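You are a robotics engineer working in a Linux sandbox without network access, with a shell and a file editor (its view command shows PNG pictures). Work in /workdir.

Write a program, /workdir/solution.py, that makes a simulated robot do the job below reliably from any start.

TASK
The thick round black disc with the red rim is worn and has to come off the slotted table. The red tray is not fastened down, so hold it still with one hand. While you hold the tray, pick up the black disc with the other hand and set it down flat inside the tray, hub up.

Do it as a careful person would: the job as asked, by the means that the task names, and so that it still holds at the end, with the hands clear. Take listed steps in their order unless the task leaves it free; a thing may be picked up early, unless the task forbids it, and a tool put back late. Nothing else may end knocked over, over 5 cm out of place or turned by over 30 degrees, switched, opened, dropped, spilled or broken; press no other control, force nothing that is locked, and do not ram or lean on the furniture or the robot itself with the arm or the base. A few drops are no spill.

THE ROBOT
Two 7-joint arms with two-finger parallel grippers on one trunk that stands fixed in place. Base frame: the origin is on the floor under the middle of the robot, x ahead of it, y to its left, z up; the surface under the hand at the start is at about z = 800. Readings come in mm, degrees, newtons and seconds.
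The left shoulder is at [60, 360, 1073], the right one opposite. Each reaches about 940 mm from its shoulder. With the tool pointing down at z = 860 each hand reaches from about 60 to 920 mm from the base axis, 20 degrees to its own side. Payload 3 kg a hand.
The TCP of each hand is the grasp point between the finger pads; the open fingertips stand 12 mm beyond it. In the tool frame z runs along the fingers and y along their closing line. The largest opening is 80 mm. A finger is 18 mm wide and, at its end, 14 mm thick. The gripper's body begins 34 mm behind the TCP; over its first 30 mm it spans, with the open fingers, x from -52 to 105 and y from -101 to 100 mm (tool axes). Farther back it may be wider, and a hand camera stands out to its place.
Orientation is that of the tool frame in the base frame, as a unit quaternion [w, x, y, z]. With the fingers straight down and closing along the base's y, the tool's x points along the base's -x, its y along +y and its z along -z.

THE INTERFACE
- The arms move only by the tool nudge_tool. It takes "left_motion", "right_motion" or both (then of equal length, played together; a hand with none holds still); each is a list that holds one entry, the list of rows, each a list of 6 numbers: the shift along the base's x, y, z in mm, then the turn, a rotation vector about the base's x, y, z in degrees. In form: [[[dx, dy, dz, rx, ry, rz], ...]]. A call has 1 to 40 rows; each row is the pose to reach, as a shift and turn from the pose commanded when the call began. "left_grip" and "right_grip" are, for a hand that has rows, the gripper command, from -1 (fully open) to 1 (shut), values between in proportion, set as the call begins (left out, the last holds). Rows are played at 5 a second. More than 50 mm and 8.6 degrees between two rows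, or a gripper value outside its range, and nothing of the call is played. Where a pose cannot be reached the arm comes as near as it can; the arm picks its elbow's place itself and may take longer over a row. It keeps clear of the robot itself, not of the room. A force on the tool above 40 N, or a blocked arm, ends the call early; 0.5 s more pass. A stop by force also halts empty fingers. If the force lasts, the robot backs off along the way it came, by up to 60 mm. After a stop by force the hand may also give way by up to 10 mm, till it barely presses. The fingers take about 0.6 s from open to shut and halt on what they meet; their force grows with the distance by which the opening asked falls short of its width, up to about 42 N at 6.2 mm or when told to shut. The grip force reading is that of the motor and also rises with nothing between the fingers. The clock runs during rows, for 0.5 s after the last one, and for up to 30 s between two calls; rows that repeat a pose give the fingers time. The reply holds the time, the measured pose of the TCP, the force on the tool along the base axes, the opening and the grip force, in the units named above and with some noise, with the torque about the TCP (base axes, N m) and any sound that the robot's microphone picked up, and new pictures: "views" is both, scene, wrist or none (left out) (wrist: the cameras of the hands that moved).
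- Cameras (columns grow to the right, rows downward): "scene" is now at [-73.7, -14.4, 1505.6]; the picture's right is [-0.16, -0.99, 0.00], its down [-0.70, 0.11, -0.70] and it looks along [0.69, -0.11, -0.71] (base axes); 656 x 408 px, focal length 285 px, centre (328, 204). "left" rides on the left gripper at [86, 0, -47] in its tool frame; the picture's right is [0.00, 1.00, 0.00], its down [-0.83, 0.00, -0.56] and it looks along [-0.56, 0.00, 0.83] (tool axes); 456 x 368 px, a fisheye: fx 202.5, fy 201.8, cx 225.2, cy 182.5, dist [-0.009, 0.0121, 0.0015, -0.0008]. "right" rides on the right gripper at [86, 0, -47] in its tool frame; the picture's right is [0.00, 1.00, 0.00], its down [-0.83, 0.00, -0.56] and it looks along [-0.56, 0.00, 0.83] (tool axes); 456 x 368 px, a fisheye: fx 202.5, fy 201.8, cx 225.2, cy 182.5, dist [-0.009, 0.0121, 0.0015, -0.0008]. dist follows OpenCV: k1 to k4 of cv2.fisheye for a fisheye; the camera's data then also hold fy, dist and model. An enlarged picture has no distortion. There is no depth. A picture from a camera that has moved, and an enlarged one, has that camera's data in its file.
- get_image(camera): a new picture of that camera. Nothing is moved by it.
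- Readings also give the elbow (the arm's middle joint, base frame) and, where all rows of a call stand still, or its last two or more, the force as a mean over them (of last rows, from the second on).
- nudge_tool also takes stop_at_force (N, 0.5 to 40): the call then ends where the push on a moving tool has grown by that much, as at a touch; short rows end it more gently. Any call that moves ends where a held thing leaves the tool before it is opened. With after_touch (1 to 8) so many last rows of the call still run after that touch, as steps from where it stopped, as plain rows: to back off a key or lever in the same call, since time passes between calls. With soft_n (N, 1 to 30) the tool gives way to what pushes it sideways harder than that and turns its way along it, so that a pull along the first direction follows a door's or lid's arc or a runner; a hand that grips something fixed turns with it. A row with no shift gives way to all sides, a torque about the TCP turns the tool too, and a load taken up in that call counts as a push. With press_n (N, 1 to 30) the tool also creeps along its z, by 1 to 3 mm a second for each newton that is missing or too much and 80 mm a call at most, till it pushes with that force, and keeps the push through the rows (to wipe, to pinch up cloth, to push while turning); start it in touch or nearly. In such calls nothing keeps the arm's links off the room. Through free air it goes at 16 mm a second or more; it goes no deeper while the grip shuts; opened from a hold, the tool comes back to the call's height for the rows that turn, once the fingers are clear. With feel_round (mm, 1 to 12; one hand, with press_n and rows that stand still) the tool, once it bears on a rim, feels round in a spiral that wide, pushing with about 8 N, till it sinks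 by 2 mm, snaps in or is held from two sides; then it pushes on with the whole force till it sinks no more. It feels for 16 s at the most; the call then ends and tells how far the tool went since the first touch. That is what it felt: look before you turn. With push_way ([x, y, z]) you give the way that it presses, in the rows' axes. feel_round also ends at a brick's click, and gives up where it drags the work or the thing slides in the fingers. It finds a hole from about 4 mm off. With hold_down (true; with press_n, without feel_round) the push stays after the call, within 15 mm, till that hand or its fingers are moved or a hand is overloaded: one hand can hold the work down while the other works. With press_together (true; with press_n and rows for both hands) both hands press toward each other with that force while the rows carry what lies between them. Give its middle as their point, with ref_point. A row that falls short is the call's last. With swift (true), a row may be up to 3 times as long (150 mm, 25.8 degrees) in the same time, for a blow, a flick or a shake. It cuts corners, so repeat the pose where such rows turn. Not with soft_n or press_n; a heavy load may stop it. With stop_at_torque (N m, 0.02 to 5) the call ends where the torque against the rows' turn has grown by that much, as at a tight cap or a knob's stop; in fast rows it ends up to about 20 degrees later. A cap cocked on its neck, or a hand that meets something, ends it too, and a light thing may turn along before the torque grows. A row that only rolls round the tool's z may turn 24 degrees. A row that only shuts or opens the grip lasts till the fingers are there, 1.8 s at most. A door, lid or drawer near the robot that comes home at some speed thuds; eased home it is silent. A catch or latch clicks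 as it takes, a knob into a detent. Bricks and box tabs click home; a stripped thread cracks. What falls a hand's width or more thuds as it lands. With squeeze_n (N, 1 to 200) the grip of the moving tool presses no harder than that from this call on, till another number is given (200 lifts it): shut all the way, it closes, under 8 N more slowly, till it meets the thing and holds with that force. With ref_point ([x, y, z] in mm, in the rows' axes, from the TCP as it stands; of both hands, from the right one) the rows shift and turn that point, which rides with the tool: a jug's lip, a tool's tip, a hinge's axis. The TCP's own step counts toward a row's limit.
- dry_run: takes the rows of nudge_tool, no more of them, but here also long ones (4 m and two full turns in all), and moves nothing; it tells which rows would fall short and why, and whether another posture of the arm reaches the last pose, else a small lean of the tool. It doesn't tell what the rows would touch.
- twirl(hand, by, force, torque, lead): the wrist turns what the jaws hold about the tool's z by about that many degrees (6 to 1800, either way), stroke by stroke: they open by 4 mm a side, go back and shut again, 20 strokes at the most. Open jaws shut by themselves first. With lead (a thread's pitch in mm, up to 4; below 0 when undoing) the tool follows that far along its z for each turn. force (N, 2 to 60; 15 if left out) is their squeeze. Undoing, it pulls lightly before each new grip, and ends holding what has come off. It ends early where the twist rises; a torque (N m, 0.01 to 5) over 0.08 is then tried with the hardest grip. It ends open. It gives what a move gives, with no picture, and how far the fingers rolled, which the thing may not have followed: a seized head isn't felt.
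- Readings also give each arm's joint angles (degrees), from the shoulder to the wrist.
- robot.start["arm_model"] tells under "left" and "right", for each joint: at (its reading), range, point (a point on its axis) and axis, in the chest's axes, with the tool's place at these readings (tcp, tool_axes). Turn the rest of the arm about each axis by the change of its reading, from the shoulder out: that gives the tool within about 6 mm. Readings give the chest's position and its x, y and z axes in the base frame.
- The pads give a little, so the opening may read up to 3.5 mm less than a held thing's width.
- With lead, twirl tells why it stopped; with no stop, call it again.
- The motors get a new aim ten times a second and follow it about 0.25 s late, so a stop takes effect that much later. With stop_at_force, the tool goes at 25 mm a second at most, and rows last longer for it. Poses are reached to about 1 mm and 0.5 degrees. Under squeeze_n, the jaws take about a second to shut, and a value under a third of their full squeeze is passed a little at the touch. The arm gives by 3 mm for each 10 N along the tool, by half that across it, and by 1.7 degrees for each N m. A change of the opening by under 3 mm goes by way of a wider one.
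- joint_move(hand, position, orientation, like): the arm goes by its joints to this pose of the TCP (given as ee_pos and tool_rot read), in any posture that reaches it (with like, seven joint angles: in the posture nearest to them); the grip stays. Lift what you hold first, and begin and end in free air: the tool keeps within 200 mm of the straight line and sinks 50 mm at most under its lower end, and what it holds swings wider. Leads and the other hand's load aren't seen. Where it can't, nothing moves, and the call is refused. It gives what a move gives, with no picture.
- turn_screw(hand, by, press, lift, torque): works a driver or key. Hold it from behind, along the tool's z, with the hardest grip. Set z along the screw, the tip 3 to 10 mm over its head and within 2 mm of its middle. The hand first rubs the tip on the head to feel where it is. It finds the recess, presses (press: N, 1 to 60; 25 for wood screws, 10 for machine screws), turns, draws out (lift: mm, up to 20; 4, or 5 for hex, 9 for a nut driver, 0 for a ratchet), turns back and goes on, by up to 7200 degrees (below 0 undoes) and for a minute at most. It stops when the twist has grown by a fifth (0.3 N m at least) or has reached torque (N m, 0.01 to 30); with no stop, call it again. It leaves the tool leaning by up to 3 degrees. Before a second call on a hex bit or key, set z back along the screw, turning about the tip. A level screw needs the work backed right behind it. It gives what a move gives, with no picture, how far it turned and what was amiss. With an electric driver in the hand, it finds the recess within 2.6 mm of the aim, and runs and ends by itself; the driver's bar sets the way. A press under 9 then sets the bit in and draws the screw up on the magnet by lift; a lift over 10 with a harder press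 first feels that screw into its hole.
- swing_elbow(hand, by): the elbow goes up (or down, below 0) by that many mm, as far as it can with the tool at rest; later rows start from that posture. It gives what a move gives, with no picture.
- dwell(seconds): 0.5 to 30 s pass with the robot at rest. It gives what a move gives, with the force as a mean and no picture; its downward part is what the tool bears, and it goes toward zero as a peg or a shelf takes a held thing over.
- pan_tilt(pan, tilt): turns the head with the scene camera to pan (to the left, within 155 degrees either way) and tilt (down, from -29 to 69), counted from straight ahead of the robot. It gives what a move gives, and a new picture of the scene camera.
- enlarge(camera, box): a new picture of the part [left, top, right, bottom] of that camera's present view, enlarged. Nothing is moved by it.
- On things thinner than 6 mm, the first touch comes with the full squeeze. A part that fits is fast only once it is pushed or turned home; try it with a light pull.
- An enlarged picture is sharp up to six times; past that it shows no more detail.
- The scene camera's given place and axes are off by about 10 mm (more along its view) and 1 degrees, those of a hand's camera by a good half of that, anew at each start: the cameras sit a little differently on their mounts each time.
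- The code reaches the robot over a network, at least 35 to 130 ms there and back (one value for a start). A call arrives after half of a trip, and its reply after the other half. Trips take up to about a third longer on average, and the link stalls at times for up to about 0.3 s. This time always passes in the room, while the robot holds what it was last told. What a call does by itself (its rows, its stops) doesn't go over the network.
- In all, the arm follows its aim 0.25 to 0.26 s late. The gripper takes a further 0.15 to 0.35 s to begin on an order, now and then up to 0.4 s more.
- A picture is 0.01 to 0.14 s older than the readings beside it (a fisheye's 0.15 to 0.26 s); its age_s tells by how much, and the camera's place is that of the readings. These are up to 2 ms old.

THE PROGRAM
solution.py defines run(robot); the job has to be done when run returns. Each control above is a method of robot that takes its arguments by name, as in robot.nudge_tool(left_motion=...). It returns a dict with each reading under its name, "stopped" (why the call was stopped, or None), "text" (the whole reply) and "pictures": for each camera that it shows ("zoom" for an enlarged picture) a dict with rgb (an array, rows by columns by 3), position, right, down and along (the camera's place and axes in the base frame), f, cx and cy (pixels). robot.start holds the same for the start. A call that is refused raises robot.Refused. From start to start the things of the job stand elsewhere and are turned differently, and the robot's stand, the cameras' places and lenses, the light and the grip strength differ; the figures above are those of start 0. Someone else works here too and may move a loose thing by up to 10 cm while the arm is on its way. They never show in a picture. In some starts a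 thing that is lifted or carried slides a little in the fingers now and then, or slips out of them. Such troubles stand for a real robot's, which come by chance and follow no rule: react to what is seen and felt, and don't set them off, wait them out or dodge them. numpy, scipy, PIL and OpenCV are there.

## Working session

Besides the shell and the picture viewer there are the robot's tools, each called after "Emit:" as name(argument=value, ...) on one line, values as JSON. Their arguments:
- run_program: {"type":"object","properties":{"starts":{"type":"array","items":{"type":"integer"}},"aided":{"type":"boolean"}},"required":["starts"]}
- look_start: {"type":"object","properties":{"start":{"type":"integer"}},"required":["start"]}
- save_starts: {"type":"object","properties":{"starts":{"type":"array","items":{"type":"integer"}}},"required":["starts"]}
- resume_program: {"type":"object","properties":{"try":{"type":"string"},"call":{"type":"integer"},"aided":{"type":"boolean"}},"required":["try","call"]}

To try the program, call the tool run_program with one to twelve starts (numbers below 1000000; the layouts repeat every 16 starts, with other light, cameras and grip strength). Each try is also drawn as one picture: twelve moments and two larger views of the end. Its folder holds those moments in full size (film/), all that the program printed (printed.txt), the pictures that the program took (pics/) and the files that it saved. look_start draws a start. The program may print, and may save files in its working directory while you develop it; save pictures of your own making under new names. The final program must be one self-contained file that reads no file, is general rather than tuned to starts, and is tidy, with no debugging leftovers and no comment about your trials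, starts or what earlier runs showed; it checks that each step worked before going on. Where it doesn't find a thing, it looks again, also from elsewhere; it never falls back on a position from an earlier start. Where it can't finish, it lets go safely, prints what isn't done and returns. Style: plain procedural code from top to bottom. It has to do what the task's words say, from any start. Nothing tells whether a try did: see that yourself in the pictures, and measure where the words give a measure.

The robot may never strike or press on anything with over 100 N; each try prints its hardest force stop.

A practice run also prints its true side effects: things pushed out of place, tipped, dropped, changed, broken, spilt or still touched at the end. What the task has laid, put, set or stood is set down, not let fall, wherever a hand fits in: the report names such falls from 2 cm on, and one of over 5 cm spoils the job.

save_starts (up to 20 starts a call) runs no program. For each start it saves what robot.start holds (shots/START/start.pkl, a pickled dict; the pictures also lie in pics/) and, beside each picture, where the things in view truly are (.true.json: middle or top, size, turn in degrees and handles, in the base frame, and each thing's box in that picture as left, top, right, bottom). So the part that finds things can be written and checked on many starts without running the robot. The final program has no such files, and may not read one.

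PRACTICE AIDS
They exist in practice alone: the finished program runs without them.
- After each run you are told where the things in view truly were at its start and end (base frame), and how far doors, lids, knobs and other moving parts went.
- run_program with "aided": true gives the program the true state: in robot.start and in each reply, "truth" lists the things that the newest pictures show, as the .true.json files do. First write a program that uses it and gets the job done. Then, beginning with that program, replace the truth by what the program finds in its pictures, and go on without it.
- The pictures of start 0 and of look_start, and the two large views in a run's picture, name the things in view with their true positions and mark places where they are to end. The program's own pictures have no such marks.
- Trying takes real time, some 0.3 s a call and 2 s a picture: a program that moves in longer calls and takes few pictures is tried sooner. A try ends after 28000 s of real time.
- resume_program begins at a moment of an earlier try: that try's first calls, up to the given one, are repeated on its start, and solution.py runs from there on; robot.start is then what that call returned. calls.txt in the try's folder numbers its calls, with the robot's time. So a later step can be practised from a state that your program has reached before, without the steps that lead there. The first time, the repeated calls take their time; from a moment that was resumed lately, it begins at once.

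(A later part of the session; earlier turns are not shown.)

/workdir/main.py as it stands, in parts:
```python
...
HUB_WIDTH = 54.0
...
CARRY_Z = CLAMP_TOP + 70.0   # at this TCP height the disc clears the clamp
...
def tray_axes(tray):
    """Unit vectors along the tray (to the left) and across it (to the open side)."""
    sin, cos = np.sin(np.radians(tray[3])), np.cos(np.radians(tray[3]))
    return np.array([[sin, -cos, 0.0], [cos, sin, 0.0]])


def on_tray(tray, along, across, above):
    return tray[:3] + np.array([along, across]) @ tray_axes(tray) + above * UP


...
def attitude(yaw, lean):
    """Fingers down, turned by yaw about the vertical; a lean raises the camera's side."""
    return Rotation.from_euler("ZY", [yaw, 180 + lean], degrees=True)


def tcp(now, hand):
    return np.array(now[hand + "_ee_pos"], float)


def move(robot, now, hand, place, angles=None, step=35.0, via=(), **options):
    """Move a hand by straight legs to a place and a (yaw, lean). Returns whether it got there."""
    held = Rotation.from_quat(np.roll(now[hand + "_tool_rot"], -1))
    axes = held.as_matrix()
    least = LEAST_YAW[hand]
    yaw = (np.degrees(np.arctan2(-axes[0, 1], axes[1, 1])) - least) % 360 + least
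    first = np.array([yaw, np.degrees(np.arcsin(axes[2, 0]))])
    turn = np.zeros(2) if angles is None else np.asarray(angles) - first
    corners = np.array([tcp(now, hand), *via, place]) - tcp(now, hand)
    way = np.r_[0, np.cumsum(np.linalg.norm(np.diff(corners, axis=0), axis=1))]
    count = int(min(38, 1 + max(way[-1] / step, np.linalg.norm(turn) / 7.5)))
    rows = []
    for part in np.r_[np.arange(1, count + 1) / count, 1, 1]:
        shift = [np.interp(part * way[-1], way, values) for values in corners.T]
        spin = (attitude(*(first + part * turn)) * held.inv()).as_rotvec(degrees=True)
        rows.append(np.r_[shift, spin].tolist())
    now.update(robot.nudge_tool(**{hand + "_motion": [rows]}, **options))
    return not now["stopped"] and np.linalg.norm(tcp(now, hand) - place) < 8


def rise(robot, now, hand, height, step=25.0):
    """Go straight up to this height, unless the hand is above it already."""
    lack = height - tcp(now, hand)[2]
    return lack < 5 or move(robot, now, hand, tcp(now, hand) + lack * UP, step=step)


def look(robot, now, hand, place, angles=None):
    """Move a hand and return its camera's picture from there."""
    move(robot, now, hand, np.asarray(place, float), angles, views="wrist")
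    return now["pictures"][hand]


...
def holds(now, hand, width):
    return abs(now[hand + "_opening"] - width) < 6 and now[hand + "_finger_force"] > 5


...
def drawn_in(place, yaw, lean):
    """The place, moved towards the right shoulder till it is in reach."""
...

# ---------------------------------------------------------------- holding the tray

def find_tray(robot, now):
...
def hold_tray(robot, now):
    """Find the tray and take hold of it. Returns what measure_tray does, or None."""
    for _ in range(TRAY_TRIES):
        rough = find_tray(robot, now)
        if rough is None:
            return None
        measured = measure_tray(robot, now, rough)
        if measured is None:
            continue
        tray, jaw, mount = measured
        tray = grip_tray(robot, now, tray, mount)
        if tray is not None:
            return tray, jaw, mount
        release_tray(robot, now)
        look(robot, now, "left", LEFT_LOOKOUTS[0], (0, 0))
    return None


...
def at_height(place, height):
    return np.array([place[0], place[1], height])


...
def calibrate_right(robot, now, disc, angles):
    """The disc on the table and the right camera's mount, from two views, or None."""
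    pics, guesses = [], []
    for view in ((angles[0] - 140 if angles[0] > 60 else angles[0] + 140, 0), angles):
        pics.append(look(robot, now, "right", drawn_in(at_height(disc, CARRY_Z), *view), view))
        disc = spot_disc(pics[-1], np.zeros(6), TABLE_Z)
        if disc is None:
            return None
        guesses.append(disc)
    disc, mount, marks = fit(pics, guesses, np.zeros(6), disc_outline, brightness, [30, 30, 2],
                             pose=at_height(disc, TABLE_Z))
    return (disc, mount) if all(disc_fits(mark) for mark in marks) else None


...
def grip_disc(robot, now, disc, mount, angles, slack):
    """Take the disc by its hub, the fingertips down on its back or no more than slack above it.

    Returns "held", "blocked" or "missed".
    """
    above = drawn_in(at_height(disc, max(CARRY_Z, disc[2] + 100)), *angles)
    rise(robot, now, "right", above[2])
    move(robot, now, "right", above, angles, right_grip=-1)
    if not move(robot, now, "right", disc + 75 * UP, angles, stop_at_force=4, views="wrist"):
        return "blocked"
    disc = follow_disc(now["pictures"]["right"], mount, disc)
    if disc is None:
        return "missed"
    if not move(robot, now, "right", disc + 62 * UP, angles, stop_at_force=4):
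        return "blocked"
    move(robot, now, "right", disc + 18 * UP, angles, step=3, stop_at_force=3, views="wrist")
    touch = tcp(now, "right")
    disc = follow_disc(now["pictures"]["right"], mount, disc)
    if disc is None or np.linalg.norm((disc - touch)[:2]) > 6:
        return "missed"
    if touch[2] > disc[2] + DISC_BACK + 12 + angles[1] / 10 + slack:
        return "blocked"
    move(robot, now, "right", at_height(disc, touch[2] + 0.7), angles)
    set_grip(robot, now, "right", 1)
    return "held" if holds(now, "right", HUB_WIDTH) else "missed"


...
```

```bash
cd /workdir; ls runs/010_start8; for k in 8 11 12; do echo "## $k"; grep -B3 "left the tool" runs/010_start$k/log.txt | cut -c1-200; done; echo; sed -n '/hold_tray/,$p' runs/010_start15/log.txt | cut -c1-230
```

```text
calls.txt
film
film.png
log.txt
pics
printed.txt
solution.py
## 8
15 44.0 right [725.6, -255.9, 828.7] F [-0.04, 0.09, 0.03] op 80.0 0.0 [([727.0, -257.0, 821.0], 0)] 
16 46.5 right [725.6, -255.9, 828.6] F [0.19, 0.11, 0.03] op 52.9 31.2 [([727.0, -257.0, 821.0], 0)] 
== grip_disc held
17 48.7 right [725.8, -256.0, 961.2] F [-1.44, -0.18, 0.22] op 0.0 25.0 [([727.0, -258.0, 821.0], 0)] ['stopped in row 9 (right hand): the held thing left the tool; the commanded pose is now the measu
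--
25 66.5 right [725.5, -257.7, 828.8] F [-0.08, -0.05, 0.49] op 79.6 0.0 [([727.0, -258.0, 821.0], 0)] 
26 68.9 right [725.5, -257.8, 828.8] F [-0.05, 0.07, -0.03] op 52.7 32.3 [([726.0, -258.0, 821.0], 0)] 
== grip_disc held
27 71.2 right [725.2, -257.4, 964.4] F [0.14, 0.34, 0.8] op 0.0 24.9 [([725.0, -258.0, 821.0], 0)] ['stopped in row 9 (right hand): the held thing left the tool; the commanded pose is now the measured
## 11
== grip_disc held
17 48.5 right [544.4, -407.6, 965.5] F [-0.51, 0.01, -1.12] op 53.7 31.9 [([543.0, -407.0, 957.0], 1)] 
18 51.8 right [571.2, -14.0, 965.4] F [-0.6, 0.41, -1.32] op 51.6 25.7 [([570.0, -14.0, 949.0], 0)] 
19 54.1 right [571.5, -14.0, 763.3] F [1.24, 0.37, -1.35] op 0.0 1.9 [([570.0, -14.0, 705.0], 0)] ['stopped in row 9 (right hand): the held thing left the tool; the commanded pose is now the measured 
## 12
15 44.8 right [780.2, -338.3, 829.7] F [-0.25, 0.13, -0.05] op 80.3 0.0 [([781.0, -340.0, 821.0], 0)] 
16 47.0 right [780.2, -338.3, 829.5] F [0.01, -0.06, 0.0] op 53.5 39.5 [([781.0, -339.0, 821.0], 0)] 
== grip_disc held
17 49.1 right [778.4, -339.4, 947.7] F [-1.0, 0.6, 0.4] op 0.1 26.6 [([782.0, -338.0, 821.0], 0)] ['stopped in row 8 (right hand): the held thing left the tool; the commanded pose is now the measured 

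== hold_tray (array([614.7,  16.5, 755.2, 137.2]), array([ 686., -120.,  870.]), array([ 2.9, -2.8, -7.4,  0.1,  0.7,  0.3]))
8 23.9 right [550.3, -396.7, 1122.0] F [-0.04, 0.14, -0.14] op 79.9 0.0 [([936.0, -361.0, 821.0], 0)] 
     fit disc_outline [ 943.1 -353.4  794.5]  [(72, 65, 24, 14)]
== find_disc [ 943.1 -353.4  794.5]
== grip_angles [[182.23622038793437, 35.0], [159.73622038793437, 40.0], [204.73622038793437, 40.0]]
9 26.9 right [843.5, -353.9, 964.6] F [0.27, 0.14, 0.08] op 79.9 0.0 [([936.0, -361.0, 821.0], 0)] 
     fit disc_outline [ 937.5 -354.1  796.5]  [(68, 67, 24, 21)]
10 28.2 right [852.7, -354.0, 965.0] F [0.4, 0.1, 0.4] op 79.9 0.1 [([936.0, -361.0, 821.0], 0)] ['right hand out of reach, approached as far as the arm can: row 3 (row 3: the arm is stretched; short by 5.0 mm']
     fit disc_outline [ 934.7 -354.5  794.3]  [(72, 68, 24, 23)]
     fit disc_outline [ 938.2 -368.7  800.8] [-8.5 -3.5 -9.3 -0.3  0.5 -0.5] [(68, 65, 24, 21), (72, 70, 24, 23)]
11 29.2 right [852.6, -354.0, 964.9] F [0.4, 0.5, -0.4] op 79.9 0.0 [([936.0, -361.0, 821.0], 0)] ['right hand out of reach, approached as far as the arm can: row 1 (row 1: the arm is stretched; short by 5.0 mm']
12 30.0 right [853.0, -354.0, 962.9] F [-0.7, -0.3, 0.3] op 79.9 0.0 [([936.0, -361.0, 821.0], 0)] ['right hand out of reach, approached as far as the arm can: row 1 (row 1: the arm is stretched; short by 6.0 mm']
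== grip_disc blocked
13 31.7 right [853.0, -354.1, 963.0] F [-0.06, -0.12, 0.04] op 79.9 0.2 [([936.0, -361.0, 821.0], 0)] 
14 32.5 right [851.1, -354.1, 970.6] F [0.0, -0.4, 0.0] op 79.9 0.1 [([936.0, -361.0, 821.0], 0)] ['right hand out of reach, approached as far as the arm can: row 1 (row 1: the arm is stretched; short by 13.0 m']
15 33.7 right [851.2, -354.1, 970.6] F [-0.39, -0.13, 0.04] op 79.9 0.1 [([936.0, -361.0, 821.0], 0)] 
     fit disc_outline [ 939.8 -367.9  802.1]  [(72, 70, 24, 23)]
== find_disc [ 939.8 -367.9  802.1]
== grip_angles [[159.73622038793437, 35.0], [182.23622038793437, 35.0], [204.73622038793437, 40.0]]
16 34.7 right [850.8, -353.9, 970.3] F [0.6, -0.2, -1.4] op 79.9 0.1 [([936.0, -361.0, 821.0], 0)] ['right hand out of reach, approached as far as the arm can: row 1 (row 1: the arm is stretched; short by 6.0 mm']
17 35.5 right [850.7, -355.1, 967.5] F [0.2, 0.0, -0.2] op 79.9 0.2 [([936.0, -361.0, 821.0], 0)] ['right hand out of reach, approached as far as the arm can: row 1 (row 1: the arm is stretched; short by 5.0 mm']
== grip_disc blocked
18 37.2 right [850.9, -354.9, 967.4] F [-0.17, 0.07, -0.07] op 79.9 0.1 [([936.0, -361.0, 821.0], 0)] 
19 38.0 right [849.3, -354.8, 976.6] F [0.6, 0.8, 0.4] op 79.9 0.1 [([936.0, -361.0, 821.0], 0)] ['right hand out of reach, approached as far as the arm can: row 1 (row 1: the arm is stretched; short by 10.0 m']
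20 39.1 right [849.1, -354.8, 977.0] F [0.2, 0.15, -0.15] op 79.9 0.0 [([936.0, -361.0, 821.0], 0)] 
     fit disc_outline [ 940.4 -367.3  802. ]  [(72, 69, 24, 23)]
== find_disc [ 940.4 -367.3  802. ]
== grip_angles [[159.73622038793437, 35.0], [182.23622038793437, 35.0], [204.73622038793437, 40.0]]
21 40.0 right [849.9, -355.4, 976.3] F [0.4, 0.9, 0.6] op 79.9 0.0 [([936.0, -361.0, 821.0], 0)] ['right hand out of reach, approached as far as the arm can: row 1 (row 1: the arm is stretched; short by 4.0 mm']
22 41.0 right [851.1, -355.8, 973.4] F [0.3, 0.0, -0.8] op 79.9 0.0 [([936.0, -361.0, 821.0], 0)] ['right hand out of reach, approached as far as the arm can: row 1 (row 1: the arm is stretched; short by 4.0 mm']
== grip_disc blocked
23 42.7 right [851.4, -355.2, 973.5] F [0.05, 0.17, 0.04] op 79.9 0.0 [([936.0, -361.0, 821.0], 0)] 
24 43.5 right [850.0, -355.1, 982.8] F [-0.1, 0.1, -0.7] op 79.9 0.1 [([936.0, -361.0, 821.0], 0)] ['right hand out of reach, approached as far as the arm can: row 1 (row 1: the arm is stretched; short by 10.0 m']
25 44.8 right [848.4, -355.3, 982.9] F [-0.03, -0.43, 0.35] op 79.9 0.1 [([936.0, -361.0, 821.0], 0)] 
     fit disc_outline [ 941.2 -366.9  801.7]  [(72, 69, 24, 24)]
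== find_disc [ 941.2 -366.9  801.7]
== grip_angles [[182.23622038793437, 35.0], [159.73622038793437, 40.0], [204.73622038793437, 40.0]]
26 45.7 right [849.4, -355.3, 982.9] F [-0.2, -0.7, 0.7] op 79.9 0.0 [([936.0, -361.0, 821.0], 0)] ['right hand out of reach, approached as far as the arm can: row 1 (row 1: the arm is stretched; short by 6.0 mm']
27 46.4 right [850.0, -356.0, 979.4] F [0.1, -0.1, 0.1] op 79.9 0.2 [([936.0, -361.0, 821.0], 0)] ['right hand out of reach, approached as far as the arm can: row 1 (row 1: the arm is stretched; short by 5.0 mm']
== grip_disc blocked
28 48.2 right [850.1, -356.1, 979.7] F [0.22, -0.13, -0.04] op 79.9 0.1 [([936.0, -361.0, 821.0], 0)] 
29 49.0 right [848.4, -356.0, 988.9] F [0.4, 0.5, 0.1] op 79.9 0.1 [([936.0, -361.0, 821.0], 0)] ['right hand out of reach, approached as far as the arm can: row 1 (row 1: the arm is stretched; short by 11.0 m']
30 50.3 right [848.5, -356.2, 989.4] F [0.2, -0.42, -0.04] op 79.9 0.2 [([936.0, -361.0, 821.0], 0)] 
     fit disc_outline [ 942.  -366.6  802.4]  [(72, 69, 24, 24)]
== find_disc [ 942.  -366.6  802.4]
== grip_angles [[182.23622038793437, 35.0], [159.73622038793437, 40.0], [204.73622038793437, 40.0]]
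31 51.2 right [850.5, -356.1, 988.1] F [-0.5, -0.4, -0.3] op 79.9 0.0 [([936.0, -361.0, 821.0], 0)] ['right hand out of reach, approached as far as the arm can: row 1 (row 1: the arm is stretched; short by 5.0 mm']
32 52.0 right [852.5, -356.5, 983.4] F [0.1, 0.4, -0.4] op 79.9 0.1 [([936.0, -361.0, 821.0], 0)] ['right hand out of reach, approached as far as the arm can: row 1 (row 1: the arm is stretched; short by 7.0 mm']
== grip_disc blocked
33 53.7 right [852.4, -356.5, 983.2] F [-0.05, -0.16, -0.11] op 79.9 0.0 [([936.0, -361.0, 821.0], 0)] 
34 54.5 right [850.5, -356.5, 992.0] F [0.3, -0.2, 0.6] op 79.9 0.1 [([936.0, -361.0, 821.0], 0)] ['right hand out of reach, approached as far as the arm can: row 1 (row 1: the arm is stretched; short by 10.0 m']
35 55.6 right [850.5, -356.5, 992.2] F [0.22, -0.01, -0.24] op 79.9 0.2 [([936.0, -361.0, 821.0], 0)] 
     fit disc_outline [ 942.2 -365.7  802.4]  [(72, 71, 24, 24)]
== find_disc [ 942.2 -365.7  802.4]
== grip_angles [[182.23622038793437, 35.0], [159.73622038793437, 40.0], [204.73622038793437, 40.0]]
36 60.1 right [942.0, -366.3, 966.1] F [-0.04, 0.69, -0.01] op 79.9 0.0 [([936.0, -361.0, 821.0], 0)] 
37 64.7 right [942.1, -365.0, 877.6] F [0.41, 0.0, 0.25] op 79.9 0.1 [([936.0, -361.0, 821.0], 0)] 
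     fit disc_outline [ 943.1 -361.8  807.9]  [(31, 15, 24, 12)]
== grip_disc missed
38 66.5 right [942.1, -365.0, 877.7] F [0.11, 0.09, -0.09] op 79.9 0.1 [([936.0, -361.0, 821.0], 0)] 
39 68.2 right [942.0, -365.0, 964.3] F [0.09, -0.07, 0.27] op 79.9 0.0 [([936.0, -361.0, 821.0], 0)] 
40 69.4 right [941.9, -365.0, 964.1] F [0.05, 0.35, 0.21] op 79.9 0.1 [([936.0, -361.0, 821.0], 0)] 
     fit disc_outline [ 934.5 -353.4  804.9]  [(55, 51, 24, 24)]
== find_disc [ 934.5 -353.4  804.9]
== grip_angles [[182.23622038793437, 30.0], [159.73622038793437, 35.0], [204.73622038793437, 35.0]]
41 70.7 right [934.6, -354.3, 965.7] F [-0.15, 0.16, -0.27] op 79.9 0.2 [([936.0, -361.0, 821.0], 0)] 
42 75.0 right [935.1, -352.3, 878.3] F [-0.39, -0.14, 0.39] op 79.9 0.0 [([936.0, -361.0, 821.0], 0)] 
     fit disc_outline [ 934.  -353.1  804.7]  [(32, 30, 24, 24)]
43 76.5 right [933.7, -353.9, 867.4] F [-0.26, -0.41, 0.31] op 79.9 0.1 [([936.0, -361.0, 821.0], 0)] 
44 79.9 right [933.8, -353.4, 831.3] F [0.1, 0.3, 2.2] op 79.9 0.0 [([936.0, -361.0, 820.0], 0)] ['stopped in row 14 (right hand): the force on the tool changed by as much as was asked; the commanded pose now ']
     fit disc_outline [ 934.1 -353.7  804.7]  [(28, 23, 24, 24)]
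45 81.1 right [933.8, -353.4, 831.4] F [0.32, 0.2, 0.6] op 79.9 0.1 [([936.0, -361.0, 821.0], 0)] 
46 83.2 right [933.7, -353.5, 831.5] F [-0.11, -0.03, -0.19] op 53.7 21.1 [([932.0, -354.0, 821.0], 0)] 
== grip_disc held
47 85.6 right [934.2, -353.2, 965.2] F [-0.19, -0.1, -1.23] op 53.7 21.1 [([933.0, -354.0, 954.0], 0)] 
48 89.0 right [571.3, -14.8, 964.5] F [-0.59, -0.02, -1.36] op 53.7 21.3 [([570.0, -15.0, 953.0], 0)] 
49 91.3 right [571.8, -15.8, 757.2] F [0.15, 0.22, -1.88] op 53.7 20.8 [([570.0, -16.0, 746.0], 0)] 
50 94.8 right [573.5, -14.8, 719.6] F [-0.8, 0.4, 0.5] op 52.7 19.0 [([572.0, -15.0, 706.0], 0)] ['stopped in row 15 (right hand): the force on the tool changed by as much as was asked; the commanded pose now ']
== set_down True
== carry_to_tray True
51 97.0 right [573.5, -14.8, 719.6] F [0.07, 0.06, -0.24] op 79.7 0.1 [([572.0, -15.0, 705.0], 0)] 
52 100.0 right [573.1, -15.0, 963.9] F [-0.12, 0.01, 0.2] op 79.7 0.2 [([572.0, -15.0, 705.0], 0)] 
53 101.1 right [573.2, -15.0, 963.8] F [-0.12, 0.13, 0.19] op 79.7 0.0 [([572.0, -15.0, 705.0], 0)] 
     fit disc_outline [727.5 -98.3 798.8]  [(72, 25, 24, 4)]
     fit disc_outline [ 636.1 -147.5  820.8]  [(58, 11, 24, 9)]
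     fit disc_outline [ 693.8 -140.1  772.3]  [(72, 17, 24, 4)]
     fit disc_outline [574.8  -6.6 689.7]  [(72, 72, 24, 24)]
== find_disc [574.8  -6.6 689.7]
54 105.4 right [520.7, -330.6, 1051.4] F [0.25, -0.42, 0.05] op 79.7 0.0 [([572.0, -15.0, 705.0], 0)] 
55 108.3 left [669.6, 224.2, 746.1] F [-0.15, 0.19, 0.04] op 79.8 0.0 [([614.0, 17.0, 717.0], 0)] 
56 111.5 left [670.0, 224.5, 1000.5] F [-0.22, -0.08, 0.67] op 79.8 0.0 [([614.0, 17.0, 717.0], 0)] 
57 113.6 left [571.6, 57.3, 1005.0] F [-0.12, -0.3, -0.09] op 79.8 0.1 [([614.0, 17.0, 717.0], 0)] 
     fit disc_outline [572.7 -17.5 682.1]  [(72, 72, 24, 24)]
```

```bash
cd /workdir && python3 - <<'E'
s=open('main.py').read()
s=s.replace('''    held = Rotation.from_quat(np.roll(now[hand + "_tool_rot"], -1))
    axes = held.as_matrix()
''','''    held = tool_attitude(now, hand)
    axes = held.as_matrix()
''')
s=s.replace('''def move(robot, now, hand, place''','''def tool_attitude(now, hand):
    return Rotation.from_quat(np.roll(now[hand + "_tool_rot"], -1))


def move(robot, now, hand, place''')
s=s.replace('''    return not now["stopped"] and np.linalg.norm(tcp(now, hand) - place) < 8
''','''    askew = np.degrees((attitude(*(first + turn)) * tool_attitude(now, hand).inv()).magnitude())
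    return not now["stopped"] and np.linalg.norm(tcp(now, hand) - place) < 8 and askew < 4
''')
s=s.replace('''# ---------------------------------------------------------------- holding the tray
''','''def hover(robot, now, place, angles, **options):
    """Bring the right hand as near to a place as it reaches; it turns first and leans after."""
    if angles[1] > 0:
        move(robot, now, "right", drawn_in(place, angles[0], 0), (angles[0], 0))
    return move(robot, now, "right", drawn_in(place, *angles), angles, **options)


# ---------------------------------------------------------------- holding the tray
''')
s=s.replace('''        pics.append(look(robot, now, "right", drawn_in(at_height(disc, CARRY_Z), *view), view))
        disc = spot_disc''','''        if not hover(robot, now, at_height(disc, CARRY_Z), view, views="wrist"):
            return None
        pics.append(now["pictures"]["right"])
        disc = spot_disc''')
s=s.replace('''    above = drawn_in(at_height(disc, max(CARRY_Z, disc[2] + 100)), *angles)
    rise(robot, now, "right", above[2])
    move(robot, now, "right", above, angles, right_grip=-1)
    if not move''','''    above = at_height(disc, max(CARRY_Z, disc[2] + 100))
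    rise(robot, now, "right", above[2])
    if not hover(robot, now, above, angles, right_grip=-1):
        return "blocked"
    if not move''')
s=s.replace('''            if measured is None:
                continue
            disc, mount = measured''','''            if measured is None:
                blocked += 1
                continue
            disc, mount = measured''')
open('main.py','w').write(s)
E
cat main.py devwrap.py > solution.py; python3 -c "import main"; sed -n '/hold_tray/,$p' runs/010_start11/log.txt | cut -c1-200 | sed -n '18,60p'
```

```text
16 46.1 right [545.1, -407.3, 828.6] F [0.09, -0.05, -0.07] op 53.7 32.3 [([544.0, -407.0, 821.0], 0)] 
== grip_disc held
17 48.5 right [544.4, -407.6, 965.5] F [-0.51, 0.01, -1.12] op 53.7 31.9 [([543.0, -407.0, 957.0], 1)] 
18 51.8 right [571.2, -14.0, 965.4] F [-0.6, 0.41, -1.32] op 51.6 25.7 [([570.0, -14.0, 949.0], 0)] 
19 54.1 right [571.5, -14.0, 763.3] F [1.24, 0.37, -1.35] op 0.0 1.9 [([570.0, -14.0, 705.0], 0)] ['stopped in row 9 (right hand): the held thing left the tool; the commanded pose is now the measured 
== set_down False
== carry_to_tray False
20 56.5 right [571.3, -13.8, 763.6] F [-0.05, -0.1, 0.08] op 79.9 0.0 [([570.0, -14.0, 705.0], 0)] 
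21 59.4 right [571.6, -14.0, 964.5] F [0.33, -0.33, 0.47] op 79.9 0.0 [([570.0, -14.0, 705.0], 0)] 
22 60.6 right [571.7, -14.1, 964.6] F [0.02, -0.2, -0.09] op 79.9 0.1 [([570.0, -14.0, 705.0], 0)] 
     fit disc_outline [396.1  40.5 816.2]  [(55, 15, 24, 1)]
     fit disc_outline [345.8 -35.6 787.5]  [(65, 16, 24, 0)]
     fit disc_outline [ 664.7 -206.4  742.3]  [(57, 9, 24, 5)]
     fit disc_outline [570.1 -13.7 683.1]  [(72, 72, 24, 24)]
== find_disc [570.1 -13.7 683.1]
== grip_angles [[182.59576376916573, 0.0], [92.59576376916573, 0.0], [227.59576376916573, 0.0], [47.59576376916573, 0.0]]
23 62.3 right [569.9, -13.7, 965.6] F [0.12, -0.01, 0.02] op 79.9 0.1 [([570.0, -14.0, 705.0], 0)] 
24 71.6 right [569.8, -13.8, 757.5] F [-0.08, 0.17, -0.18] op 79.9 0.0 [([570.0, -14.0, 705.0], 0)] 
     fit disc_outline [570.8 -14.  684.1]  [(62, 54, 24, 23)]
25 73.1 right [570.9, -14.2, 746.4] F [-0.17, -0.12, 0.16] op 79.9 0.1 [([570.0, -14.0, 705.0], 0)] 
26 76.4 right [571.1, -14.0, 713.0] F [0.4, -0.4, 0.9] op 79.9 0.0 [([570.0, -14.0, 705.0], 0)] ['stopped in row 13 (right hand): the force on the tool changed by as much as was asked; the commanded p
     fit disc_outline [570.9 -13.8 683.7]  [(44, 27, 24, 22)]
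27 77.7 right [571.2, -14.0, 713.0] F [-0.17, -0.01, 0.32] op 79.9 0.1 [([570.0, -14.0, 705.0], 0)] 
28 80.1 right [571.2, -14.0, 713.0] F [0.04, -0.03, 0.02] op 53.2 31.8 [([570.0, -14.0, 705.0], 0)] 
== grip_disc held
29 81.5 right [571.0, -14.0, 728.2] F [-0.16, 0.07, -1.36] op 53.2 32.5 [([569.0, -14.0, 720.0], 0)] 
30 83.6 right [570.8, -13.5, 713.2] F [-0.4, 0.0, 0.2] op 53.2 32.0 [([569.0, -14.0, 705.0], 0)] ['stopped in row 7 (right hand): the force on the tool changed by as much as was asked; the commanded p
== set_down True
== carry_to_tray True
31 85.8 right [570.8, -13.5, 713.2] F [-0.12, 0.08, 0.17] op 80.2 0.0 [([569.0, -14.0, 705.0], 0)] 
32 89.0 right [571.4, -13.3, 965.0] F [0.04, -0.01, 0.27] op 80.2 0.0 [([569.0, -14.0, 705.0], 0)] 
33 90.2 right [571.4, -13.3, 964.8] F [0.26, 0.1, -0.26] op 80.2 0.1 [([569.0, -14.0, 705.0], 0)] 
     fit disc_outline [396.2  40.9 816.7]  [(55, 15, 24, 0)]
     fit disc_outline [351.3 -34.4 792.1]  [(61, 11, 24, 0)]
     fit disc_outline [ 664.9 -187.5  764.5]  [(56, 8, 24, 5)]
     fit disc_outline [570.1 -13.  683.1]  [(72, 72, 24, 24)]
== find_disc [570.1 -13.  683.1]
34 94.3 right [518.8, -330.2, 1050.2] F [-0.16, -0.43, -0.13] op 80.2 0.1 [([569.0, -14.0, 705.0], 0)] 
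35 97.0 left [667.9, 224.3, 747.2] F [-0.08, -0.13, -0.08] op 79.9 0.1 [([614.0, 16.0, 717.0], 0)] 
36 100.2 left [668.2, 224.8, 1000.6] F [-0.32, 0.37, 0.25] op 79.9 0.1 [([614.0, 16.0, 717.0], 0)] 
37 102.5 left [570.6, 56.4, 1005.2] F [-0.31, -0.13, -0.47] op 79.9 0.1 [([614.0, 16.0, 717.0], 0)] 
     fit disc_outline [568.8 -16.3 683.9]  [(72, 72, 24, 24)]
```

Emit:
run_program(starts=[15,31,47,16,19,20], aided=true)

```text
start 15: the program ran to its end; ended at 105 s after 40 calls; force stops 0; side effects: none; picture: runs/011_start15/film.png
truly, at the start (base frame, mm): red tray middle [614.0, 16.0, 717.0], turned 137.0 degrees; round black disc middle [936.0, -361.0, 821.0], turned 20.0 degrees; red tray top [614.0, 16.0, 684.0], turned 137.0 degrees; blue clamp jaw middle [679.0, -113.0, 867.0], slid to 0.0 (shut 0.0, open 5.0)
truly, at the end (base frame, mm): red tray middle [615.0, 18.0, 717.0], turned 137.0 degrees; round black disc middle [573.0, -15.0, 705.0], turned 65.0 degrees; red tray top [615.0, 18.0, 684.0], turned 137.0 degrees; blue clamp jaw middle [679.0, -113.0, 867.0], slid to 0.0 (shut 0.0, open 5.0); grey stacking crate middle [615.0, 16.0, 570.0], turned 137.0 degrees
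truly, parts that move: blue clamp jaw slides from 0 (shut) to 5 (open) mm: 0 at the start, 0 to 0 on the way, 0 at the end; magazine lid turns from 0 (shut) to 97 (open) degrees: -0 at the start, -0 to -0 on the way, -0 at the end
The disc slipped out of the fingers.
Done: the disc lies in the tray, hub up.

start 31: the program ran to its end; ended at 83 s after 30 calls; force stops 0; side effects: none; picture: runs/011_start31/film.png
truly, at the start (base frame, mm): red tray middle [614.0, 16.0, 717.0], turned 137.0 degrees; round black disc middle [936.0, -361.0, 821.0], turned 20.0 degrees; red tray top [614.0, 16.0, 684.0], turned 137.0 degrees; blue clamp jaw middle [679.0, -113.0, 867.0], slid to 0.0 (shut 0.0, open 5.0)
truly, at the end (base frame, mm): red tray middle [615.0, 19.0, 717.0], turned 137.0 degrees; round black disc middle [573.0, -10.0, 705.0], turned 20.0 degrees; red tray top [615.0, 19.0, 684.0], turned 137.0 degrees; blue clamp jaw middle [679.0, -113.0, 867.0], slid to 0.0 (shut 0.0, open 5.0); grey stacking crate middle [615.0, 17.0, 570.0], turned 137.0 degrees
truly, parts that move: blue clamp jaw slides from 0 (shut) to 5 (open) mm: 0 at the start, 0 to 0 on the way, 0 at the end; magazine lid turns from 0 (shut) to 97 (open) degrees: -0 at the start, -0 to -0 on the way, -0 at the end
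Done: the disc lies in the tray, hub up.

start 47: the program ran to its end; ended at 83 s after 30 calls; force stops 0; side effects: none; picture: runs/011_start47/film.png
truly, at the start (base frame, mm): red tray middle [614.0, 16.0, 717.0], turned 137.0 degrees; round black disc middle [936.0, -361.0, 821.0], turned 20.0 degrees; red tray top [614.0, 16.0, 684.0], turned 137.0 degrees; blue clamp jaw middle [679.0, -113.0, 867.0], slid to 0.0 (shut 0.0, open 5.0)
truly, at the end (base frame, mm): red tray middle [614.0, 17.0, 717.0], turned 137.0 degrees; round black disc middle [575.0, -17.0, 705.0], turned 20.0 degrees; red tray top [614.0, 17.0, 684.0], turned 137.0 degrees; blue clamp jaw middle [679.0, -113.0, 867.0], slid to 0.0 (shut 0.0, open 5.0); grey stacking crate middle [614.0, 16.0, 570.0], turned 137.0 degrees
truly, parts that move: blue clamp jaw slides from 0 (shut) to 5 (open) mm: 0 at the start, 0 to 0 on the way, 0 at the end; magazine lid turns from 0 (shut) to 97 (open) degrees: -0 at the start, -0 to -0 on the way, -0 at the end
Done: the disc lies in the tray, hub up.

start 16: the program ran to its end; ended at 77 s after 27 calls; force stops 0; side effects: none; picture: runs/011_start16/film.png
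truly, at the start (base frame, mm): red tray middle [649.0, -19.0, 717.0], turned 137.0 degrees; round black disc middle [640.0, -503.0, 821.0], turned -140.0 degrees; red tray top [649.0, -19.0, 684.0], turned 137.0 degrees; worn sanding disc middle [640.0, -503.0, 800.0], turned -95.0 degrees; blue clamp jaw middle [715.0, -149.0, 867.0], slid to 0.0 (shut 0.0, open 5.0)
truly, at the end (base frame, mm): red tray middle [650.0, -19.0, 717.0], turned 137.0 degrees; round black disc middle [610.0, -49.0, 705.0], turned -118.0 degrees; red tray top [650.0, -19.0, 684.0], turned 137.0 degrees; blue clamp jaw middle [715.0, -149.0, 867.0], slid to 0.0 (shut 0.0, open 5.0); worn sanding disc middle [610.0, -49.0, 685.0], turned -73.0 degrees; grey stacking crate middle [650.0, -20.0, 570.0], turned 137.0 degrees
truly, parts that move: blue clamp jaw slides from 0 (shut) to 5 (open) mm: 0 at the start, 0 to 0 on the way, 0 at the end
Done: the disc lies in the tray, hub up.

start 19: the program ran to its end; ended at 76 s after 27 calls; force stops 0; side effects: none; picture: runs/011_start19/film.png
truly, at the start (base frame, mm): red tray middle [614.0, 16.0, 717.0], turned 137.0 degrees; round black disc middle [820.0, -262.0, 821.0], turned -30.0 degrees; red tray top [614.0, 16.0, 684.0], turned 137.0 degrees; blue clamp jaw middle [679.0, -113.0, 867.0], slid to 0.0 (shut 0.0, open 5.0)
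truly, at the end (base frame, mm): red tray middle [614.0, 17.0, 717.0], turned 137.0 degrees; round black disc middle [573.0, -14.0, 705.0], turned 14.0 degrees; red tray top [614.0, 17.0, 684.0], turned 137.0 degrees; blue clamp jaw middle [679.0, -113.0, 867.0], slid to 0.0 (shut 0.0, open 5.0)
truly, parts that move: blue clamp jaw slides from 0 (shut) to 5 (open) mm: 0 at the start, 0 to 0 on the way, 0 at the end; magazine lid turns from 0 (shut) to 97 (open) degrees: -0 at the start, -0 to -0 on the way, -0 at the end
Done: the disc lies in the tray, hub up.

start 20: the program ran to its end; ended at 77 s after 27 calls; force stops 0; side effects: none; picture: runs/011_start20/film.png
truly, at the start (base frame, mm): red tray middle [614.0, 87.0, 717.0], turned 137.0 degrees; round black disc middle [723.0, -257.0, 821.0], turned -29.0 degrees; red tray top [614.0, 87.0, 684.0], turned 137.0 degrees; blue clamp jaw middle [679.0, -43.0, 867.0], slid to 0.0 (shut 0.0, open 5.0); worn sanding disc middle [723.0, -257.0, 800.0], turned 16.0 degrees
truly, at the end (base frame, mm): red tray middle [614.0, 87.0, 717.0], turned 137.0 degrees; round black disc middle [574.0, 57.0, 705.0], turned 15.0 degrees; red tray top [614.0, 87.0, 684.0], turned 137.0 degrees; blue clamp jaw middle [679.0, -43.0, 867.0], slid to 0.0 (shut 0.0, open 5.0); grey stacking crate middle [614.0, 87.0, 570.0], turned 137.0 degrees
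truly, parts that move: blue clamp jaw slides from 0 (shut) to 5 (open) mm: 0 at the start, 0 to 0 on the way, 0 at the end
Done: the disc lies in the tray, hub up.
```

```bash
cd /workdir && sed -n '/hold_tray/,$p' runs/011_start15/log.txt | cut -c1-200 | head -48; for k in 31 47; do grep -h "reach\|(72, .*), (" runs/011_start$k/log.txt | cut -c1-200; grep -h -A1 -B4 "grip_disc" runs/011_start$k/log.txt | cut -c1-160; done
```

```text
== hold_tray (array([615.8,  16.6, 754. , 137.4]), array([ 686., -118.,  870.]), array([ 3.6, -2.6, -6.3, -0. ,  0.7,  0.4]))
8 23.6 right [550.3, -396.7, 1122.0] F [-0.14, 0.15, -0.15] op 79.9 0.1 [([936.0, -361.0, 821.0], 0)] 
     fit disc_outline [ 942.5 -353.6  794.9]  [(72, 59, 24, 14)]
== find_disc [ 942.5 -353.6  794.9]
== grip_angles [[182.35232842007838, 35.0], [159.85232842007838, 40.0], [204.85232842007838, 40.0]]
9 26.6 right [842.8, -353.7, 964.8] F [0.32, 0.15, 0.23] op 79.9 0.1 [([936.0, -361.0, 821.0], 0)] 
     fit disc_outline [ 937.2 -354.3  797.1]  [(68, 67, 24, 21)]
10 31.4 right [839.3, -355.7, 965.4] F [-0.17, 0.04, -0.18] op 79.9 0.0 [([936.0, -361.0, 821.0], 0)] 
11 33.4 right [937.5, -354.0, 965.0] F [0.49, 0.07, 0.72] op 79.9 0.0 [([936.0, -361.0, 821.0], 0)] 
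     fit disc_outline [ 933.5 -364.5  795.6]  [(62, 59, 24, 24)]
     fit disc_outline [ 935.8 -360.6  800.1] [-1.5 -2.2 -4.7 -0.1  0.5 -0.2] [(68, 67, 24, 21), (62, 59, 24, 24)]
12 35.5 right [837.6, -360.1, 965.0] F [-0.85, -0.1, -0.14] op 79.9 0.1 [([936.0, -361.0, 821.0], 0)] 
13 37.5 right [934.4, -361.1, 965.8] F [0.29, -0.2, 0.47] op 79.9 0.1 [([936.0, -361.0, 821.0], 0)] 
14 42.1 right [934.9, -360.1, 874.5] F [0.03, 0.22, 0.03] op 79.9 0.1 [([936.0, -361.0, 821.0], 0)] 
     fit disc_outline [ 935.6 -360.8  799.9]  [(32, 30, 24, 24)]
15 43.6 right [936.3, -360.7, 861.5] F [-0.11, 0.39, 0.17] op 79.9 0.1 [([936.0, -361.0, 821.0], 0)] 
16 46.7 right [936.5, -362.1, 831.4] F [-0.6, -0.8, 0.6] op 79.9 0.1 [([936.0, -361.0, 820.0], 0)] ['stopped in row 13 (right hand): the force on the tool changed by as much as was asked; the commande
     fit disc_outline [ 935.8 -360.9  799.8]  [(28, 26, 24, 24)]
17 47.9 right [935.5, -360.6, 831.5] F [-0.06, 0.09, 0.15] op 79.9 0.0 [([936.0, -361.0, 821.0], 0)] 
18 50.0 right [935.5, -360.8, 831.5] F [0.16, 0.11, -0.03] op 53.7 21.2 [([936.0, -361.0, 821.0], 0)] 
== grip_disc held
19 52.4 right [934.7, -359.5, 965.2] F [-0.2, 0.01, -1.39] op 53.7 20.9 [([935.0, -360.0, 954.0], 0)] 
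20 54.9 right [686.3, -115.1, 968.4] F [-0.6, 2.6, 1.4] op 0.0 15.9 [([813.0, -237.0, 821.0], 0)] ['heard: thud', 'stopped in row 10 (right hand): the held thing left the tool; the commanded pose is n
== carry_to_tray False
21 57.5 right [688.5, -119.6, 966.5] F [0.17, -0.12, 0.07] op 79.6 0.1 [([813.0, -237.0, 821.0], 0)] 
22 58.8 right [688.2, -120.5, 1005.7] F [-0.02, -0.26, 0.46] op 79.6 0.0 [([813.0, -237.0, 821.0], 0)] 
23 60.0 right [688.2, -120.4, 1005.7] F [0.28, 0.22, -0.11] op 79.6 0.1 [([813.0, -237.0, 821.0], 0)] 
     fit disc_outline [ 812.6 -236.9  800. ]  [(72, 59, 24, 24)]
== find_disc [ 812.6 -236.9  800. ]
== grip_angles [[137.35232842007838, 0.0], [114.85232842007838, 0.0], [159.85232842007838, 0.0], [2.352328420078379, 0.0]]
24 62.6 right [812.1, -236.4, 966.1] F [0.18, -0.32, 0.15] op 79.6 0.2 [([813.0, -237.0, 821.0], 0)] 
25 67.3 right [813.4, -237.1, 874.8] F [0.0, -0.22, 0.22] op 79.6 0.1 [([813.0, -237.0, 821.0], 0)] 
     fit disc_outline [ 813.1 -236.9  800.1]  [(61, 37, 24, 24)]
26 68.8 right [813.2, -236.7, 861.4] F [0.31, 0.01, 0.07] op 79.6 0.1 [([813.0, -237.0, 821.0], 0)] 
27 72.2 right [812.9, -236.6, 828.5] F [-1.0, 0.7, 0.7] op 79.6 0.2 [([813.0, -237.0, 820.0], 0)] ['stopped in row 14 (right hand): the force on the tool changed by as much as was asked; the commanded
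     fit disc_outline [ 813.7 -236.7  800.1]  [(34, 28, 24, 22)]
28 73.3 right [813.7, -236.8, 828.7] F [0.18, -0.23, 0.4] op 79.6 0.1 [([813.0, -237.0, 821.0], 0)] 
29 75.5 right [813.7, -236.7, 828.7] F [0.22, 0.14, 0.13] op 53.8 20.5 [([814.0, -237.0, 821.0], 0)] 
== grip_disc held
30 77.9 right [813.8, -236.6, 965.8] F [-0.11, 0.12, -1.26] op 53.8 20.6 [([814.0, -237.0, 958.0], 0)] 
31 80.4 right [572.6, -13.3, 964.2] F [-0.64, 0.34, -1.48] op 53.8 21.1 [([573.0, -13.0, 956.0], 0)] 
32 82.8 right [572.6, -15.5, 757.5] F [0.27, 0.13, -1.88] op 53.8 21.1 [([573.0, -16.0, 749.0], 0)] 
33 86.7 right [572.6, -14.5, 713.2] F [-0.4, 0.1, -0.7] op 53.8 20.9 [([573.0, -14.0, 705.0], 0)] ['stopped in row 17 (right hand): the force on the tool changed by as much as was asked; the commanded
== set_down True
== carry_to_tray True
34 88.9 right [572.6, -14.5, 713.2] F [-0.01, 0.15, 0.17] op 79.5 0.0 [([573.0, -15.0, 705.0], 0)] 
35 92.1 right [572.5, -14.3, 965.0] F [0.04, -0.13, 0.27] op 79.5 0.1 [([573.0, -15.0, 705.0], 0)] 
36 93.2 right [572.6, -14.3, 965.0] F [0.4, -0.14, -0.04] op 79.5 0.0 [([573.0, -15.0, 705.0], 0)] 
17 49.1 right [932.7, -361.6, 831.0] F [0.1, -0.1, 0.4] op 80.2 0.1 [([936.0, -361.0, 820.0], 0)] ['stopped in row 13 (right hand): the force on the tool change
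     fit disc_outline [ 932.7 -361.5  800.3]  [(28, 26, 15, 15)]
18 50.2 right [932.9, -361.0, 831.0] F [0.12, -0.27, 0.54] op 80.2 0.1 [([936.0, -361.0, 821.0], 0)] 
19 52.4 right [932.9, -360.9, 831.1] F [-0.03, -0.16, 0.07] op 53.5 21.3 [([936.0, -361.0, 821.0], 0)] 
== grip_disc held
20 54.7 right [922.5, -361.6, 964.3] F [-0.45, -0.32, -0.96] op 53.5 20.6 [([925.0, -362.0, 954.0], 0)] 
17 48.9 right [936.1, -359.3, 831.4] F [-0.1, -0.1, 0.7] op 80.1 0.0 [([935.0, -361.0, 820.0], 0)] ['stopped in row 11 (right hand): the force on the tool chang
     fit disc_outline [ 934.8 -359.5  799.6]  [(30, 28, 24, 24)]
18 50.0 right [934.6, -359.4, 831.5] F [-0.17, -0.2, -0.03] op 80.1 0.1 [([935.0, -361.0, 821.0], 0)] 
19 52.6 right [934.5, -359.4, 831.4] F [-0.17, 0.24, -0.08] op 53.7 21.1 [([935.0, -359.0, 821.0], 0)] 
== grip_disc held
20 55.0 right [933.4, -359.3, 966.2] F [-0.21, -0.31, -0.81] op 53.7 20.7 [([934.0, -359.0, 955.0], 0)] 
```

```bash
cd /workdir && cat > dropwrap.py <<'E'


# ---- practice only: let the disc go once at a chosen point of the crossing
_DROPS = {(640,-503):(-170,-230), (698,-278):(-50,-275), (751,-409):(-130,-215), (820,-262):(-50,-245),
          (723,-257):(-50,-215), (821,-545):(-50,-160), (805,-324):(-50,-120), (806,-447):(-50,-95),
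          (728,-257):(-50,-70), (802,-290):(-50,-45), (701,-492):(-100,-185), (543,-407):(-150,-175),
          (781,-339):(-80,-250), (691,-408):(-125,-180), (770,-525):(-50,-25)}
_carry = carry_to_tray
_done = []
def carry_to_tray(robot, now, tray, jaw, disc, angles):
    if _done:
        return _carry(robot, now, tray, jaw, disc, angles)
    key = min(_DROPS, key=lambda k: np.hypot(k[0]-disc[0], k[1]-disc[1]))
    move(robot, now, "right", at_height(tcp(now, "right"), CARRY_Z), angles)
    if not holds(now, "right", HUB_WIDTH):
        return False
    _done.append(1)
    p = at_height(on_tray(tray, *_DROPS[key], 0), CARRY_Z)
    move(robot, now, "right", p, angles)
    now.update(robot.nudge_tool(right_motion=[[[0.]*6]*12], right_grip=-1, views="both"))
    tr = [(np.round(tray_axes(tray) @ (np.array(o["centre"]) - tray[:3])).tolist(), o["centre"][2], o["tilt"]) for o in now.get("truth", []) if o["name"] == "round black disc"]
    print("DROP at", _DROPS[key], "->", tr)
    return False
E
cat main.py devwrap.py dropwrap.py > solution.py
```

```text
(no output)
```

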